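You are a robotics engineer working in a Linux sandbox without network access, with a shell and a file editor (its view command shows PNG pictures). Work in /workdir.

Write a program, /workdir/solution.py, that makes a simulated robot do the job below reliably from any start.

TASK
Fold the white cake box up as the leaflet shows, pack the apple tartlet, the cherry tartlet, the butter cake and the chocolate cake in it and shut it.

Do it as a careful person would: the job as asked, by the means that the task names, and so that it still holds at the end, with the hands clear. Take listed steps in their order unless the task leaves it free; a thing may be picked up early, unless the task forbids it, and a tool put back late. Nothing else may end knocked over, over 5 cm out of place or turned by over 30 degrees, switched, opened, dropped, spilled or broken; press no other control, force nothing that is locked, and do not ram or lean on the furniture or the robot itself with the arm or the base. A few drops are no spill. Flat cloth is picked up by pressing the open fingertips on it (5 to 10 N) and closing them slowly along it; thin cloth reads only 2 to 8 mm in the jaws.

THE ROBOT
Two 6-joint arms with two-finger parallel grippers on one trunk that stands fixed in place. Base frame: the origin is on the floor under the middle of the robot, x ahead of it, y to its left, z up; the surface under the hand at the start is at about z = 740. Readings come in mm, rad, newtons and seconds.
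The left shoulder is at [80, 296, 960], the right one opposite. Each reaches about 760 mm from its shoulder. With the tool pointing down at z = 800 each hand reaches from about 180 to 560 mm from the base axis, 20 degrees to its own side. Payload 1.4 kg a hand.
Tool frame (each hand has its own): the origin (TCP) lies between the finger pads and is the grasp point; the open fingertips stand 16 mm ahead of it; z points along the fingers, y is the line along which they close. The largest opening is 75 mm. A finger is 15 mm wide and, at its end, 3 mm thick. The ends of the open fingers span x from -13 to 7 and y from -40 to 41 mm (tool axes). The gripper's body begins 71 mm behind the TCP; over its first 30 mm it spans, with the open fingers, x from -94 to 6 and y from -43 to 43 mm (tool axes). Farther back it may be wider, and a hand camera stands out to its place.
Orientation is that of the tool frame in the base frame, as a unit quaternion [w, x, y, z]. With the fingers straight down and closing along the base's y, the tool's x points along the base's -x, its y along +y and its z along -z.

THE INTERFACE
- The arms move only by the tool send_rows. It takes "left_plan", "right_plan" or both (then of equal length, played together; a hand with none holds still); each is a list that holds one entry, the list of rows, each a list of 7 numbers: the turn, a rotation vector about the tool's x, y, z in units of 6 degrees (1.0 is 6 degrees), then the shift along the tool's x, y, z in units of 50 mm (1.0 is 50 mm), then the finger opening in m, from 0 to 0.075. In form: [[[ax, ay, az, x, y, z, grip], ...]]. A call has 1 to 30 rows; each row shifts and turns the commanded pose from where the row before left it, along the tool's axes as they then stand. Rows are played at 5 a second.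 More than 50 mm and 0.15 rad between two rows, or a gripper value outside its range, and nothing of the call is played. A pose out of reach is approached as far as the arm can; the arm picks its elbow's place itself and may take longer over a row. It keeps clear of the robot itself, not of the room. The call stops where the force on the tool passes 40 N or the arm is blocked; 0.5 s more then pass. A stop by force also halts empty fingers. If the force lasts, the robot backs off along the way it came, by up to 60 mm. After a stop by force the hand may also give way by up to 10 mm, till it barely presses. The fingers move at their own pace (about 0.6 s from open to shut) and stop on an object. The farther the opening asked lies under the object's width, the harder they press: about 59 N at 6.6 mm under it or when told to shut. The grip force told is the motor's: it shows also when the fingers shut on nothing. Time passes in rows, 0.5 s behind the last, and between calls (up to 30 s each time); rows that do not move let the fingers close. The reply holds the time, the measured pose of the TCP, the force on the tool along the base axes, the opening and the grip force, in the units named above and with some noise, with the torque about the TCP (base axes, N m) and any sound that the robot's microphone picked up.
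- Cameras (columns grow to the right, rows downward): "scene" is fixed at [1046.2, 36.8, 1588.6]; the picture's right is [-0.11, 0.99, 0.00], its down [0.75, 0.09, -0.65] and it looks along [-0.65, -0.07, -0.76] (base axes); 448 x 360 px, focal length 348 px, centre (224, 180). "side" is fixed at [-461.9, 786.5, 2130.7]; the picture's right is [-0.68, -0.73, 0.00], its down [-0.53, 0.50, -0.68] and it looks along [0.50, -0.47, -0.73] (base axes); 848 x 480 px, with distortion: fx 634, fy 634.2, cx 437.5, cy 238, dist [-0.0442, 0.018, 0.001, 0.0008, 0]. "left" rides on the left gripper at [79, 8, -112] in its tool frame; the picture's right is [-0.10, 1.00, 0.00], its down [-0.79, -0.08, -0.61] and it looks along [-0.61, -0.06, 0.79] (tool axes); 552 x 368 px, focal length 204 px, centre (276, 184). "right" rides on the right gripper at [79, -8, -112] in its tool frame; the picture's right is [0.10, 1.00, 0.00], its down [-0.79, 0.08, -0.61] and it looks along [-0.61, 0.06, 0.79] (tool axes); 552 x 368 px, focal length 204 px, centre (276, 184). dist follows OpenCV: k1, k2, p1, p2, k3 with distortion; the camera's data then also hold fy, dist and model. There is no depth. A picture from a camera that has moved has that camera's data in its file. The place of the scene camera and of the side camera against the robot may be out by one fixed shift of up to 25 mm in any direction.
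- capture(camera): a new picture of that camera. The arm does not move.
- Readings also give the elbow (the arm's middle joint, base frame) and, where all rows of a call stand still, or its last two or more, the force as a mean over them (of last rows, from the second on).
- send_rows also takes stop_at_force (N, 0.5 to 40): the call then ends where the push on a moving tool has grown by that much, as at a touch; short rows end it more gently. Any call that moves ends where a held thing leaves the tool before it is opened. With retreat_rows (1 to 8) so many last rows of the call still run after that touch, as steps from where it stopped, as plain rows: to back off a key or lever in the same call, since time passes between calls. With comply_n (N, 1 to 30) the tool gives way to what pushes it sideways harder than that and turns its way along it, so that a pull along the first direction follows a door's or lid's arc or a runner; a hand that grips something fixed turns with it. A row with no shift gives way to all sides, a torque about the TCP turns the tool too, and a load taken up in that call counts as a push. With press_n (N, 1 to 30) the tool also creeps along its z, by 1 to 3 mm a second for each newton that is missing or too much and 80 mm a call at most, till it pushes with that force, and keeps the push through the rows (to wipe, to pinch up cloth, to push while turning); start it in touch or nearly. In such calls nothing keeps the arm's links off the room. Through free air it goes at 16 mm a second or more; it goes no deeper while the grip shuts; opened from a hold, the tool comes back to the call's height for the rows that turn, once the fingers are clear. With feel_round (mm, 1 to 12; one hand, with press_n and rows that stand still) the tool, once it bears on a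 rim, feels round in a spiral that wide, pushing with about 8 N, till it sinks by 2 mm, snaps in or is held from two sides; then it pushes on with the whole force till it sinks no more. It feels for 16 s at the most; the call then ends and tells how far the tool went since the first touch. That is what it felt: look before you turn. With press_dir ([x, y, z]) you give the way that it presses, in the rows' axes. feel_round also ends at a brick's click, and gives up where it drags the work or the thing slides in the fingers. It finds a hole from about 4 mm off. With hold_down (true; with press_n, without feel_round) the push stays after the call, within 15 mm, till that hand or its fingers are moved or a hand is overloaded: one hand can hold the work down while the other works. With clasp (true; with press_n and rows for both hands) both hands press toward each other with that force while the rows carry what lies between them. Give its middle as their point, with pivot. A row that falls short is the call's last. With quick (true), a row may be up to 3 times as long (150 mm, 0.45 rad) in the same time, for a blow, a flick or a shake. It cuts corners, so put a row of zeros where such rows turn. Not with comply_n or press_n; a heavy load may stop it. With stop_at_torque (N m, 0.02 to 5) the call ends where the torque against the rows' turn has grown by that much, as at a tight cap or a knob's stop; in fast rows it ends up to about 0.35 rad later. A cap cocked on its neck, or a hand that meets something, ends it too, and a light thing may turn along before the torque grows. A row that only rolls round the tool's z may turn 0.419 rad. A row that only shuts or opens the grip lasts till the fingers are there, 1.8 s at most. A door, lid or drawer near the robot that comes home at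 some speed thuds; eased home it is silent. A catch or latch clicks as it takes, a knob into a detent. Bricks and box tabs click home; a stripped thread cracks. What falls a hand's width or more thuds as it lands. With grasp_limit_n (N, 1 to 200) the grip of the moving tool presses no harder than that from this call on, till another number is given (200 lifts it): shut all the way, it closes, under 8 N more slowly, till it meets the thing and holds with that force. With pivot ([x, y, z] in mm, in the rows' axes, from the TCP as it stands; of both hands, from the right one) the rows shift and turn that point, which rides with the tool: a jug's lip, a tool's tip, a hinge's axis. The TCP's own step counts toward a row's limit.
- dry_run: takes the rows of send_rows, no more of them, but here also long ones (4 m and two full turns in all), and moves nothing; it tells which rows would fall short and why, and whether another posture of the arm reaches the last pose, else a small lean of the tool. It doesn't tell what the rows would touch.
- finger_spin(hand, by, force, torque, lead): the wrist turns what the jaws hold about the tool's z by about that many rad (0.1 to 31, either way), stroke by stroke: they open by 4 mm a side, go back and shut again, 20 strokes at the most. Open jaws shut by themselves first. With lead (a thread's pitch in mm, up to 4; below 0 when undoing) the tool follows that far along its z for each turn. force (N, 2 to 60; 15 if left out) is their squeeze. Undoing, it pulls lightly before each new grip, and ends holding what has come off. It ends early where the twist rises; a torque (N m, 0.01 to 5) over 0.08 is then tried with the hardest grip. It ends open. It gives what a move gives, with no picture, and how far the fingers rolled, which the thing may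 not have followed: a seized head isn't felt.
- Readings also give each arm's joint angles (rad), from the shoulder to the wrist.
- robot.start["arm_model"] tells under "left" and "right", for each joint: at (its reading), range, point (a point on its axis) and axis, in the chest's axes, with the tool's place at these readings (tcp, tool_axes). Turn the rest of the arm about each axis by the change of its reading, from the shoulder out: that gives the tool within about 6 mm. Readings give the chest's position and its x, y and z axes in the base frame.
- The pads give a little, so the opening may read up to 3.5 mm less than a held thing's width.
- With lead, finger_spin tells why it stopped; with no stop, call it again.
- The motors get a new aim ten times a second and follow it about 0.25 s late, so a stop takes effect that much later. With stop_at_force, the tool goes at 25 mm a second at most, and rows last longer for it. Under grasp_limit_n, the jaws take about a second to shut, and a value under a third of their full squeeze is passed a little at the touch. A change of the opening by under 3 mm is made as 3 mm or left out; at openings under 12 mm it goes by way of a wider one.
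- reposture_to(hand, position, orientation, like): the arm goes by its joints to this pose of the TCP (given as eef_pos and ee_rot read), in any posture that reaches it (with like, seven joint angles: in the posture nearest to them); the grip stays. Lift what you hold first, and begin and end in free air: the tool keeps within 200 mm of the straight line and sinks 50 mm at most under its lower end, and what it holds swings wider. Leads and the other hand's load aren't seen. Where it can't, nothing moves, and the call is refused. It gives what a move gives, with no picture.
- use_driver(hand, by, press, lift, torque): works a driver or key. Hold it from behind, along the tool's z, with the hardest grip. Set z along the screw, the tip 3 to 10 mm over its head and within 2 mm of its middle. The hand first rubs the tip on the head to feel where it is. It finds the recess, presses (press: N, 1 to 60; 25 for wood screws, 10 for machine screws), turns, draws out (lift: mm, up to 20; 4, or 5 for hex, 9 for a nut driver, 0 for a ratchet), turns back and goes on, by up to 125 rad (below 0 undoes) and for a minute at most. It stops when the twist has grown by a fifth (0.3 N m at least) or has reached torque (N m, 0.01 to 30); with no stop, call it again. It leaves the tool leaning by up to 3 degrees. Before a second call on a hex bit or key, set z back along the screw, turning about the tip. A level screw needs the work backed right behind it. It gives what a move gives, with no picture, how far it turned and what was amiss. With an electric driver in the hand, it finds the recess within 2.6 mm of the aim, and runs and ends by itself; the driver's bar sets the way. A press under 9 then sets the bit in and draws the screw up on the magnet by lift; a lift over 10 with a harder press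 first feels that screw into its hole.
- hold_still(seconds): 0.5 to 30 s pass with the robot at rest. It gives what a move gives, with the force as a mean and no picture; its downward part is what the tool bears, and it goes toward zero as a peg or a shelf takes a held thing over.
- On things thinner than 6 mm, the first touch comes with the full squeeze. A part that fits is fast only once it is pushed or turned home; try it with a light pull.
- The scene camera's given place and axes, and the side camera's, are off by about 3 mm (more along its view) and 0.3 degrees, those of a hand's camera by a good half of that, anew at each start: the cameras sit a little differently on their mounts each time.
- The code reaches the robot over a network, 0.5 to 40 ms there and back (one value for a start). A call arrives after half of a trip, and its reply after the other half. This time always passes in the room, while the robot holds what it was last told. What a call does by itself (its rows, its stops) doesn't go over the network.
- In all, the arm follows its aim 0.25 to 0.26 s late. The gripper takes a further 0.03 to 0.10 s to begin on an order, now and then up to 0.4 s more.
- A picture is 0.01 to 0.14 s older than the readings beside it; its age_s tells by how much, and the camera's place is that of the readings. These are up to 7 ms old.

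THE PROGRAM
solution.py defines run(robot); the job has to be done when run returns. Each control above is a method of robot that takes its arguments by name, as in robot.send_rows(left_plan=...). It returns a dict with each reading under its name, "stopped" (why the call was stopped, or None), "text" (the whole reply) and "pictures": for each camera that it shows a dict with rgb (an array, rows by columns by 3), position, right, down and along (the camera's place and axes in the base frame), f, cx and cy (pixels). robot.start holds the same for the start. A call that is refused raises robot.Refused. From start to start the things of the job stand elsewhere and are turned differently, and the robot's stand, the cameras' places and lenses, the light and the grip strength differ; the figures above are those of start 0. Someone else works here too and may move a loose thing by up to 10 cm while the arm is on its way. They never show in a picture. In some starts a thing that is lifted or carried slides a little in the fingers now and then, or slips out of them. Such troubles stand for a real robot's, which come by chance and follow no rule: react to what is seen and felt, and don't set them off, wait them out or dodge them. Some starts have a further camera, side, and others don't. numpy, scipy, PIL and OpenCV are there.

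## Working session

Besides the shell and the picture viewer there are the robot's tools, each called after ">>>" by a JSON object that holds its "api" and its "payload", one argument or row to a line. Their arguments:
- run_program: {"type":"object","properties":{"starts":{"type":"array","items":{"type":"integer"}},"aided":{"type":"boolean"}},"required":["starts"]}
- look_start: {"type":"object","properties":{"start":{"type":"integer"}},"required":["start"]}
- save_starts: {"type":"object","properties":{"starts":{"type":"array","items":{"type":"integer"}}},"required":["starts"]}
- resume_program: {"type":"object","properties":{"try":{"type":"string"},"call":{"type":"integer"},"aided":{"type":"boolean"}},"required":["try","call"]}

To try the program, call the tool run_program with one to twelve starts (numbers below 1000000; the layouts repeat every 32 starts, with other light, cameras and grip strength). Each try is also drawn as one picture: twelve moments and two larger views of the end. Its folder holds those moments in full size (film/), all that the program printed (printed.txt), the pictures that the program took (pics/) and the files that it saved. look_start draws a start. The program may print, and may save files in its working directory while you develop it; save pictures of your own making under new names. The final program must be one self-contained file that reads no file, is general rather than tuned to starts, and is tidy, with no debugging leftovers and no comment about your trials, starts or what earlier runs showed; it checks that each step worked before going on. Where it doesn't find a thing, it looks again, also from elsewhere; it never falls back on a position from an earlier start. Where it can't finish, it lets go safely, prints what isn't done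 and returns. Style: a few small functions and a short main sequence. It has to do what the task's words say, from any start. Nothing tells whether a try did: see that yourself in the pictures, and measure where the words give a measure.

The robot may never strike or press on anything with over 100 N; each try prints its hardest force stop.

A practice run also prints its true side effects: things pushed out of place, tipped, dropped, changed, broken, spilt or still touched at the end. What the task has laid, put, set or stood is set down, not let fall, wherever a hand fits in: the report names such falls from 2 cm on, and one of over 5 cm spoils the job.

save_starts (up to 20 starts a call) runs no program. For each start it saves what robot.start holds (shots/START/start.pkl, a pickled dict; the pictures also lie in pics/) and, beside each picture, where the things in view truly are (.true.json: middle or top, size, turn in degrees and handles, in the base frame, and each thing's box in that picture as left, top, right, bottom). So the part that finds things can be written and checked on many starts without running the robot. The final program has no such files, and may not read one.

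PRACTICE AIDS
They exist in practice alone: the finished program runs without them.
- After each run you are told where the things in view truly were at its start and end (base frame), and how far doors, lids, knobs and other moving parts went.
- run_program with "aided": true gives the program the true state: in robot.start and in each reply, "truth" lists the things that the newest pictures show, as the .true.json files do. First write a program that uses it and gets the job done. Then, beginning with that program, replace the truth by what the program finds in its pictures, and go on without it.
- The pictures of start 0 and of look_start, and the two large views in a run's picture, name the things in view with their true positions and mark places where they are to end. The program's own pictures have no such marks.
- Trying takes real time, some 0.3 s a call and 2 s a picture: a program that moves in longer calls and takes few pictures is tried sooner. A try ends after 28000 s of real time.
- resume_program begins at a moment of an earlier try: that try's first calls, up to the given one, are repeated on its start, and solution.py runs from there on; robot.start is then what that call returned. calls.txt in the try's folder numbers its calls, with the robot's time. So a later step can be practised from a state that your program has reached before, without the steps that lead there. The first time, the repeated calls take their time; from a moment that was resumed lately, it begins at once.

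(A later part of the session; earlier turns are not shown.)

```bash
cd /workdir && time python3 tools/maps.py -y=-80,0,80 -w=-180,180,15 pry:right_wing bend:right_wing fold_flap shut
```

```text
x [300, 330, 360, 390, 420, 450, 480, 510, 540] y [-80, 0, 80]
pry:right_wing                        bend:right_wing                       fold_flap                             shut                               
 -180 .........|..rRr....|...RRr...    -180 .........|....r....|....rrr..    -180 .RRRRRRRR|..RRRRRRR|....RRRRR    -180 RRRRRrrrR|RRRRRRRRR|RRRRRRRRR
 -165 .........|.........|.........    -165 .........|.rrr.....|.rRRrr...    -165 RRRRRRRRR|RRRRRRRRR|RRRRRRRRR    -165 .....rr..|RRrrrrrr.|RRRRrrrr.
 -150 .........|.........|lll......    -150 r........|Rrrr.....|RRRRrr...    -150 ..RRRRRRR|RRRRRRRRR|RRRRRRRRR    -150 .........|.........|.rrrr....
 -135 .........|ll.......|llll.....    -135 r........|RRrr.....|RRRrrr...    -135 ..RRRRRR.|.RRRRRRRR|.RRRRRRRR    -135 .........|.........|.........
 -120 l........|lll......|LLll.....    -120 rr.......|RRRr.....|RRRRrr...    -120 .RRRRRRR.|.RRRRRRRR|.RRRRRRRR    -120 .........|.........|.........
 -105 ll.......|Llll.....|LLlll....    -105 RRr......|RRRrr....|RRRrrr...    -105 .........|..RRR....|..RRRR...    -105 .........|.........|.........
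  -90 Lll......|LLlll....|LLll.....     -90 Rrrr.....|Rrrrr....|rrrrr....     -90 .........|.........|.........     -90 .........|.........|.........
  -75 LLLl.....|LLLl.....|LL.......     -75 rrrrr....|rrrrr....|rrrr.....     -75 ..LLLL...|..LLL....|.........     -75 .........|.........|.........
  -60 LLLl.....|LLl......|l........     -60 rrrr.....|rrr......|rr.......     -60 .LLLLLLLL|.LLLLLLLL|.LLLLLLL.     -60 .........|.........|.........
  -45 LLLl.....|Ll.......|.........     -45 rrr......|rr.......|.........     -45 .LLLLLLLL|.LLLLLLLL|..LLLLLL.     -45 .........|.........|.........
  -30 LLL......|l........|.........     -30 .........|.........|.........     -30 LLLLLLLLL|LLLLLLLLL|..LLLLLLL     -30 .llll....|.........|.........
  -15 lLL......|l........|.........     -15 .........|.........|.........     -15 LLLLLLLLL|LLLLLLLLL|LLLLLLLLL     -15 LLLLllll.|LLllllll.|.....ll..
    0 ...l.....|.........|.........       0 lll......|Lll......|Ll.......       0 ....LLLLL|..LLLLLLL|.LLLLLLLL       0 LLLLLLLLL|LLLLLLLLL|LLLLLlllL
   15  ...rrrr.| ...r....| ........      15  llllll..| llLll...| LLll....      15 .........|........L|....LLLLL      15 LLLLLLLLl|LLLLLLLLL|lLLLLLLL.
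   30   ..RRRRR|  ..RRRRR|  .......      30   lllllll|  lllllll|  lLlll..      30   .......|  .......|  .......      30   LLLLL..|  lLLLLL.|  LLLLL..
   45    ..RRRR|   ..RRRR|   ..RRR.      45    .lllll|   .llLll|   llllll      45    ......|   ......|   ......      45    .l....|   .l....|   .l....
   60     .RRRR|    .RRRR|    .RRRR      60     .llll|    lllll|    lllll      60     .....|    .....|    .....      60    ......|   ......|   ......
   75      RRRR|     RRRR|     RRRR      75      LLLl|     .lll|     .lll      75      ....|     ....|     ....      75    ......|   ......|   ......
   90      rRRR|     RRRR|     RRRR      90      llll|     lLll|     lLll      90      ....|     ....|     ....      90    ......|   ......|   ......
  105      RRRR|     RRRR|     RRRR     105      lllL|     llll|     llll     105      ....|     ....|     ....     105    ......|   ......|   ......
  120     .rRRR|    .rRRR|    .RRRR     120     ..llL|    ..llL|    ..llL     120     .....|    .....|    .....     120    ......|   ......|   ......
  135    ..rrRR|   ..rRRR|   ..rrRR     135    ...llL|   ...llL|   ...llL     135    ......|   ......|   ......     135    .r....|   .r....|   .r....
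  150   ..rrRRr|  ...RRRR|  ...RRRR     150   ....lll|  ...LllL|  ...LllL     150   .......|  .......|  .......     150   RRRRR..|  rRRRRR.|  RRRRR..
  165  ...Rr...| ...RRRRr| ...RRRrr     165  ........| ........| ........     165 ....RRRRR|........R|.........     165 rRRRRRRR.|RRRRRRRRR|RRRRRRRRr
real	1m44.376s
user	2m55.216s
sys	0m1.151s
```

```bash
cd /workdir && ls && wc -l src/*.py
```

```text
dev
pics
runs
shots
solution.py
src
start0
tools
view
  126 src/a_geo.py
   73 src/b_box.py
  162 src/c_arm.py
  161 src/d_vis.py
   99 src/dbg.py
  228 src/e_rig.py
   75 src/f_find.py
  177 src/g_plan.py
  201 src/h_fold.py
   93 src/i_pack.py
  104 src/j_shut.py
   50 src/k_main.py
 1549 total
```

```bash
cd /workdir && cat src/a_geo.py src/b_box.py src/c_arm.py
```

```text
import collections
import contextlib
import functools
import itertools
import re

import cv2
import numpy as np
from scipy.spatial.distance import cdist

# Lengths are in mm, angles in degrees (joints: rad), forces in N. Poses are 4 x 4 matrices;
# the arm's kinematics and the distances also take stacks of them.
TABLE = 740.0
X, Y, Z = EYE = np.eye(3)
DOWN = np.diag([-1.0, 1, -1])
TIP = np.array([1.0, 0, 16])


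class Trouble(Exception):
    """A step did not work out."""


def rot(v):
    return cv2.Rodrigues(np.asarray(v, float))[0]


def rotvec(R):
    return cv2.Rodrigues(np.ascontiguousarray(R))[0].ravel()


def turn(axis, degrees):
    return rot(np.radians(degrees) * np.asarray(axis, float))


def pose(p, R=EYE):
    T = np.eye(4)
    T[:3, :3], T[:3, 3] = R, p
    return T


def on_table(x, y, yaw=0):
    return pose([x, y, TABLE], turn(Z, yaw))


def swing(point, axis, degrees):
    """The motion that turns about an axis through a point."""
    R = turn(axis, degrees)
    return pose((EYE - R) @ point, R)


def inv(T):
    return pose(-T[:3, :3].T @ T[:3, 3], T[:3, :3].T)


def apply(T, points):
    return np.asarray(points) @ T[:3, :3].T + T[:3, 3]


def nudge(T, v):
    return T @ pose(v[:3], rot(np.radians(v[3:6])))


def gap(A, B):
    """The nudge that takes pose A to pose B."""
    D = inv(A) @ B
    return np.r_[D[:3, 3], np.degrees(rotvec(D[:3, :3]))]


def line(A, B, step=15.0, angle=5.0):
    d = gap(A, B)
    n = int(max(np.linalg.norm(d[:3]) / step, np.linalg.norm(d[3:]) / angle)) + 1
    return [nudge(A, d * (k + 1) / n) for k in range(n)]


def square(M):
    u, _, vt = np.linalg.svd(np.array(M, float))
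    return u @ vt


def unit(v):
    return np.asarray(v, float) / np.linalg.norm(v)


def wrap(degrees):
    return (degrees + 180) % 360 - 180


def tool_at(place, R, tip=TIP):
    """The tool's pose with orientation R and its point tip at the place given."""
    return pose(np.asarray(place, float) - R @ tip, R)


def backed(T, by):
    return T @ pose([0, 0, -by])


def block(T, low, high):
    """An obstacle: the cuboid between two corners in the frame T."""
    low, high = np.array(low, float), np.array(high, float)
    return np.c_[inv(T @ pose((low + high) / 2))[:3], (high - low) / 2]


def moved(T, balls):
    """Balls (x, y, z, radius) taken along by a pose."""
    return balls @ np.swapaxes(T * np.c_[np.ones((4, 3)), [0, 0, 0, 1]], -1, -2) + T[..., None, :, 3] * [1, 1, 1, 0]


def room(balls, blocks):
    """Least distance between balls and blocks."""
    blocks, balls = np.float32(blocks).reshape(-1, 3, 5), np.float32(balls)
    x, y, z = (np.abs(balls[..., :3] @ blocks[:, k, :3].T + blocks[:, k, 3]) - blocks[:, k, 4] for k in range(3))
    deep = np.maximum(np.maximum(x, y), z)
    far = np.sqrt(sum(np.maximum(d, 0) ** 2 for d in (x, y, z))) + np.minimum(deep, 0)
    return (far - balls[..., 3:]).min((-1, -2), initial=1e3)


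def apart(balls, others):
    """Least distance between two sets of balls."""
    far = cdist(balls[..., :3].reshape(-1, 3), others[:, :3]) - others[:, 3]
    return (far.min(1, initial=1e3).reshape(balls.shape[:-1]) - balls[..., 3]).min(-1)


def screwed(twist, angles):
    """The turns by these angles (rad) about the axis of a twist matrix."""
    angles = np.asarray(angles)[..., None, None]
    return np.eye(twist.shape[-1]) + np.sin(angles) * twist + (1 - np.cos(angles)) * (twist @ twist)
# The blank in its own frame: origin under the middle of the floor, x to the right side, y to the lid.
def mirrored(half):
    return half + [(-x, y) for x, y in half[::-1]]


def blank():
    """Each panel's parent, a point and the axis of its crease, and its outline."""
    panels = {
        'floor': (None, None, None, mirrored([(86.5, -74), (86.5, 74)])),
        'front': ('floor', -74 * Y, -X, mirrored([(86.5, -121), (86.5, -74)])),
        'top': ('front', -121 * Y, -X, mirrored([(83.5, -128), (83.5, -121)])),
        'inner': ('top', -128 * Y, -X, mirrored([(30, -171.5), (31, -174.5), (64, -174.5), (65, -171.5), (81.3, -171.5), (83.7, -128)])),
        'back': ('floor', 74 * Y, X, mirrored([(86.5, 74), (86.5, 120.7)])),
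        'lid': ('back', 120.7 * Y, X, mirrored([(83, 120.7), (83, 259)])),
        'flap': ('lid', 259 * Y, X, mirrored([(77.5, 259), (66, 297.5)])),
    }
    for hand, s in SIGN.items():
        side = hand + ' side'
        for name, parent, point, axis, outline in (
            (side, 'floor', s * 86.5 * X, -s * Y, [(86.5, -70.7), (134, -70.7), (134, 70.7), (86.5, 70.7)]),
            (hand + ' front ear', side, -70.7 * Y, -X, [(88.5, -129.5), (122, -129.5), (132, -111), (132, -70.7), (88.5, -70.7)]),
            (hand + ' back ear', side, 70.7 * Y, X, [(89, 70.7), (132, 70.7), (132, 105), (122, 124), (89, 124)]),
            (hand + ' wing', 'lid', s * 82 * X, -s * Y, [(82, 124.5), (98, 133.5), (111, 150), (121.5, 170), (121.5, 237), (82, 252)]),
        ):
            panels[name] = parent, point, axis, [(s * x, y) for x, y in outline][::s]
    return panels


SIGN = {'right': 1, 'left': -1}
OPPOSITE = {'right': 'left', 'left': 'right'}
PANELS = blank()
SLOTS = [[(s * 47.5 + a, -67 + b) for a, b in ((-18.3, -2.2), (-18.3, 2.2), (18.3, 2.2), (18.3, -2.2))] for s in (1, -1)]
SKIN = 1.5
MOVES = 'dx', 'dy', 'lift', 'spin', 'roll', 'pitch'


def panel_poses(box, state):
    """A state holds the creases' angles, and how the floor is moved from its place: dx, dy, lift, spin, roll (right end up), pitch (back end up)."""
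    dx, dy, lift, spin, roll, pitch = (state.get(key, 0) for key in MOVES)
    poses = {'floor': box @ pose([dx, dy, lift + SKIN], turn(Z, spin)) @ swing(-86.5 * np.sign(roll) * X, -Y, roll) @ swing(-74 * np.sign(pitch) * Y, X, pitch)}
    for name, (parent, point, axis, _) in PANELS.items():
        if parent:
            poses[name] = poses[parent] @ swing(point, axis, state.get(name, 0))
    return poses


def sweep(*stops, step=5.0):
    """The states on the way through the stops; each stop names only what changes."""
    states = [stops[0]]
    for stop in stops[1:]:
        last = states[-1]
        change = {key: stop[key] - last.get(key, 0) for key in stop}
        n = int(max(abs(by) / (3 if key in MOVES[:3] else 1) for key, by in change.items()) / step) + 1
        states += [{**last, **{key: stop[key] - by * (n - 1 - k) / n for key, by in change.items()}} for k in range(n)]
    return states


def bricks():
    """The panels as blocks in the flat blank. A wing tapers, so it takes three."""
    for name, (_, point, _, outline) in PANELS.items():
        s = np.sign(outline[0][0])
        for corners in [[(s * 82, a), (s * x, b)] for x, a, b in ((94, 127, 250), (107, 138, 245), (121.5, 160, 240))] if 'wing' in name else [outline]:
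            yield name, block(np.eye(4), [*np.min(corners, 0), -SKIN], [*np.max(corners, 0), SKIN])


BRICK_NAMES, BRICKS = (np.array(column) for column in zip(*bricks()))


def panel_blocks(box, angles):
    poses = {name: inv(T) for name, T in panel_poses(box, angles).items()}
    return np.dstack([BRICKS[:, :, :4] @ [poses[name] for name in BRICK_NAMES], BRICKS[:, :, 4]])


def finger_balls():
    balls = []
    for h, thick in ((1, 2.2), (8, 3.7), (16, 5.4), (25, 7.3), (35, 9.5), (47, 15), (60, 23), (72, 28)):
        for x in np.linspace(6 - thick / 2, min(-4 - h, 30 - 1.6 * h) + thick / 2, 2 + h // 14):
            balls += [(x, s * thick / 2, 16 - h, thick / 2) for s in (1, -1)]
    return np.array(balls)


FINGERS = finger_balls()
HAND = np.array([(79, 0, -112, 24), (42, 0, -115, 12), (12, 0, -115, 12), (-44, -38, -125, 27), (-44, 38, -125, 27), (-44, 0, -140, 34)]
                + [(x, y, -82, 17) for x in (-78, -44, -10) for y in (-28, 0, 28)], float)
JAWS = np.array([(x, s * y, z, 12) for s in (1, -1) for x, y, z in ((-86, 52, -56), (-45, 52, -42), (-4, 56, -52), (-5, 44, 8))], float)
# The links' balls: how far along the link from its joint, how far out from it, radius.
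LINKS = {3: np.array([(70, 0, 34), (60, 70, 30), (83, 72, 30), (0, 0, 48)]),
         2: np.array([(220, 8, 41), (155, 30, 36), (90, 37, 42), (20, 30, 60)]),
         1: np.array([(along, 0, 42) for along in (200, 150, 100, 50, 0)])}
NO_LOAD = np.zeros((0, 4))
STAND = [block(np.eye(4), (-90, -430, 790), (165, 430, 851)), block(np.eye(4), (-120, -80, 0), (60, 80, 1600))]


class Arm:
    """One arm: its kinematics, how far it truly is from its readings, and the rows that steer it."""

    # The unknown errors: joint offsets, sag per N m, play of the wrist, gain of two joints, base pose,
    # camera mount, and what is left over at a single picture.
    SPREAD = np.r_[1, 1.5, 1.5, 2.5, 2.5, 4, 0.07, 0.1, 0.3, 0.4, 0.3, 1.0, 0.5, 4, 4, 4, 0.6, 1, 0.3, np.repeat([1.7, 0.2, 0.9, 0.2], 3)]
    TYPICAL = np.r_[np.zeros(6), 0.03, 0.05, 0.5, 0.5, 0.25, np.zeros(20)]
    STIFFNESS = np.array([80, 80, 80, 10, 10, 10])
    MASS = np.array([0, 1.5, 1.0, 0.47, 0.37, 0.55])
    FRICTION = np.radians([0.18, 0.7, 0.5, 0.33, 0.38, 0.42])
    DROOP = np.radians([0, 0.3, -0.3, 0, 0, 0])

    def __init__(self, start, name):
        model = start['arm_model'][name]
        self.name = name
        self.used = [i for i, a in enumerate(model['axis']) if np.any(a)]
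        chest = pose(start['chest position'], square(start['chest axes']).T)
        self.at, self.range, point, axis = (np.array(model[k], float)[self.used] for k in ('at', 'range', 'point', 'axis'))
        self.point, self.axis = apply(chest, point), np.array([chest[:3, :3] @ unit(a) for a in axis])
        self.point[4] = self.point[5] + self.axis[5] * (self.axis[5] @ (self.point[4] - self.point[5]))
        self.tool = chest @ pose(model['tcp'], square(model['tool_axes']).T)
        self.twist = np.array([np.r_[np.c_[np.cross(EYE, a), np.cross(p, a)], np.zeros((1, 4))] for p, a in zip(self.point, self.axis)])
        self.shells = {joint: np.c_[self.point[joint] + link[:, :2] @ [along, np.cross(along, self.axis[joint])], link[:, 2]]
                       for joint, link in LINKS.items() for along in [unit(self.point[joint + 1] - self.point[joint])]}
        self.errors = self.TYPICAL.copy()
        self.hear(start)
        self.rebase()
        self.grip, self.load = self.width, NO_LOAD

    def links(self, q):
        """How each link has moved from where the model has it."""
        return list(itertools.accumulate(np.moveaxis(screwed(self.twist, q - self.at), -3, 0), np.matmul))

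    def chain(self, q):
        """The tool's pose as it is read."""
        return self.links(q)[5] @ self.tool

    def solve(self, T):
        """The joint angles for a pose, not checked against their ranges."""
        (across, bend, roll), hats = self.axis[[1, 4, 5]], self.twist[:, :3, :3]
        out, M = hats[1] @ Z, T @ inv(self.tool)
        flat = lambda v: v @ out + 1j * v[..., 2]
        wrist = M[..., :3, :] @ np.r_[self.point[4], 1] - self.point[0]
        yaw = np.arctan2(wrist @ across, wrist @ out) * self.axis[0, 2]
        back = screwed(hats[0], -yaw)
        R = back @ M[..., :3, :3]
        tilt = (np.arccos(roll @ across) - np.arccos(np.clip(R @ roll @ across, -1, 1))) * np.sign(hats[4] @ roll @ across)
        pitch = np.angle(flat(screwed(hats[4], tilt) @ roll) / flat(R @ roll))
        rest = screwed(hats[4], -tilt) @ screwed(hats[1], -pitch) @ R @ bend
        spin = np.arctan2(rest @ hats[4].T @ roll, rest @ bend)
        shoulder, upper, fore, last = flat(np.diff(self.point[:5], axis=0))
        reach = flat((back @ wrist[..., None])[..., 0]) - shoulder - last * np.exp(-1j * pitch)
        fold = np.arccos(np.clip((abs(reach) ** 2 - abs(upper) ** 2 - abs(fore) ** 2) / (2 * abs(upper * fore)), -1, 1)) + np.angle(fore / upper)
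        lift = np.angle((upper + fore * np.exp(-1j * fold)) / reach)
        return np.angle(np.exp(1j * (self.at + np.stack([yaw, lift, fold, pitch - lift - fold, tilt, spin], -1))))

    def slack(self, q):
        """Degrees left to the nearest joint limit or to a stretched elbow."""
        return np.degrees(np.minimum(np.minimum(q - self.range[:, 0], self.range[:, 1] - q).min(-1), q[..., 2] - 0.45))

    def levers(self, q, masses, way):
        """The torque on each joint, in N m, of forces along one direction at points (x, y, z, 1) times their size that ride on the links."""
        links = np.stack(self.links(q), -3)
        beyond = np.flip(np.cumsum(np.flip(links @ masses[..., None], -3), -3), -3)
        R, local = links[..., :3, :3], beyond[..., :3, :] - links[..., :3, 3:] * beyond[..., 3:, :]
        speeds = self.twist[:, :3, :3] @ (np.swapaxes(R, -1, -2) @ local) + self.twist[:, :3, 3:] * beyond[..., 3:, :]
        return (R @ speeds)[..., 0] @ way / 1000

    def bend(self, q, x):
        """How far the joints truly are from their readings q, given the errors x."""
        middles = np.r_[(self.point[:-1] + self.point[1:]) / 2, [apply(self.tool, [-40, 0, -100])]]
        load = self.levers(q, self.MASS[:, None] * np.c_[middles, np.ones(6)], -9.81 * Z)
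        d = x[:6] + np.r_[0, x[6:10], 0] * load + np.r_[x[11], 0, 0, 0, x[12], 0] * (q - [0.5, 0, 0, 0, 1.57, 0])
        d[..., 3] += x[10] * np.tanh(load[..., 3] / 0.05)
        return np.radians(d)

    def base(self, x):
        return nudge(pose(self.point[0]), x[13:19]) @ pose(-self.point[0])

    def true(self, q=None, x=None):
        """Where the tool truly is at the readings q."""
        q, x = self.q if q is None else q, self.errors if x is None else x
        return nudge(self.base(x) @ self.chain(q + self.bend(q, x)), x[25:31])

    def joints(self, T):
        """The readings at which the tool truly is at T."""
        x = self.errors
        real = self.solve(inv(self.base(x)) @ T @ inv(nudge(np.eye(4), x[25:31])))
        return real - self.bend(real, x)

    def balls(self, q, width, T=None):
        """As balls: the fingers with their load, the hand, the links, and all with the room that the robot keeps for open fingers."""
        T, links = self.true(q) if T is None else T, self.links(q)
        fingers = np.r_[FINGERS + np.outer(np.sign(FINGERS[:, 1]), [0, width / 2, 0, 0]), self.load]
        hand, rest = moved(T, HAND), np.concatenate([moved(links[joint], shell) for joint, shell in self.shells.items()], -2)
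        return moved(T, fingers), hand, rest, np.concatenate([moved(T, JAWS), hand, rest], -2)

    def leaning(self, place, lean, yaw, way=0):
        """The orientation for fingers at a place, turned by yaw, that lean toward the arm's base or by way beside it."""
        away = np.degrees(np.arctan2(*(place - self.point[0])[1::-1]))
        return turn(turn(Z, away + way) @ Y, -lean) @ turn(Z, away + yaw) @ DOWN

    def hear(self, reply):
        w, *v = reply[self.name + '_ee_rot']
        self.read = pose(reply[self.name + '_eef_pos'], rot(2 * np.arctan2(np.linalg.norm(v), w) * unit(v)))
        self.q = (np.array(reply[self.name + '_joint angles'])[self.used] + self.solve(self.read)) / 2
        self.width, self.force = reply[self.name + '_width'], np.array(reply[self.name + '_force'])

    def rebase(self):
        self.sent, self.aim, self.lead = self.read, self.q, np.zeros(6)

    def settle(self):
        """In free air: if the joints are not where they were sent, work out again what the robot was last told."""
        astray = np.any(np.abs(self.q - self.aim) > 2 * self.FRICTION + 0.006)
        if astray:
            self.sent = self.chain(self.q + self.lead * self.FRICTION - self.DROOP)
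        return astray

    def give(self, q, push):
        """How far the joints must be sent beyond q for the tips to push as asked."""
        return self.levers(q, np.outer(np.arange(6) == 5, [*apply(self.tool, TIP), 1]), push) / self.STIFFNESS

    def lag(self, way):
        """The push along a direction that the tips lack to reach their aim."""
        give = self.give(self.q, way)
        return (give * self.STIFFNESS) @ (self.aim - self.q) / (give ** 2 @ self.STIFFNESS)

    def strength(self, q, way):
        """The hardest push along a direction for which the robot does not yet take the arm for blocked."""
        give = self.give(q, way)
        return np.minimum(0.18 / np.abs(give).max(-1), 140 / np.linalg.norm((self.chain(q + give) - self.chain(q))[..., 3], axis=-1))

    def row(self, q, grip, push):
        """The row that takes the joints to q. It leads them by what friction holds back and by the push."""
        self.lead = np.clip(self.lead + (q - self.aim) / 0.006, -1, 1)
        self.aim, self.grip = q, grip
        d = gap(self.sent, self.chain(np.clip(q + self.lead * self.FRICTION - self.DROOP + self.give(q, push), *self.range.T)))
        d /= max(1, np.linalg.norm(d[:3]) / 49, np.linalg.norm(d[3:]) / 8.5)
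        self.sent = nudge(self.sent, d)
        return [*map(float, d[3:] / 6), *map(float, d[:3] / 50), float(np.clip(grip, 0, 75) / 1000)]
```

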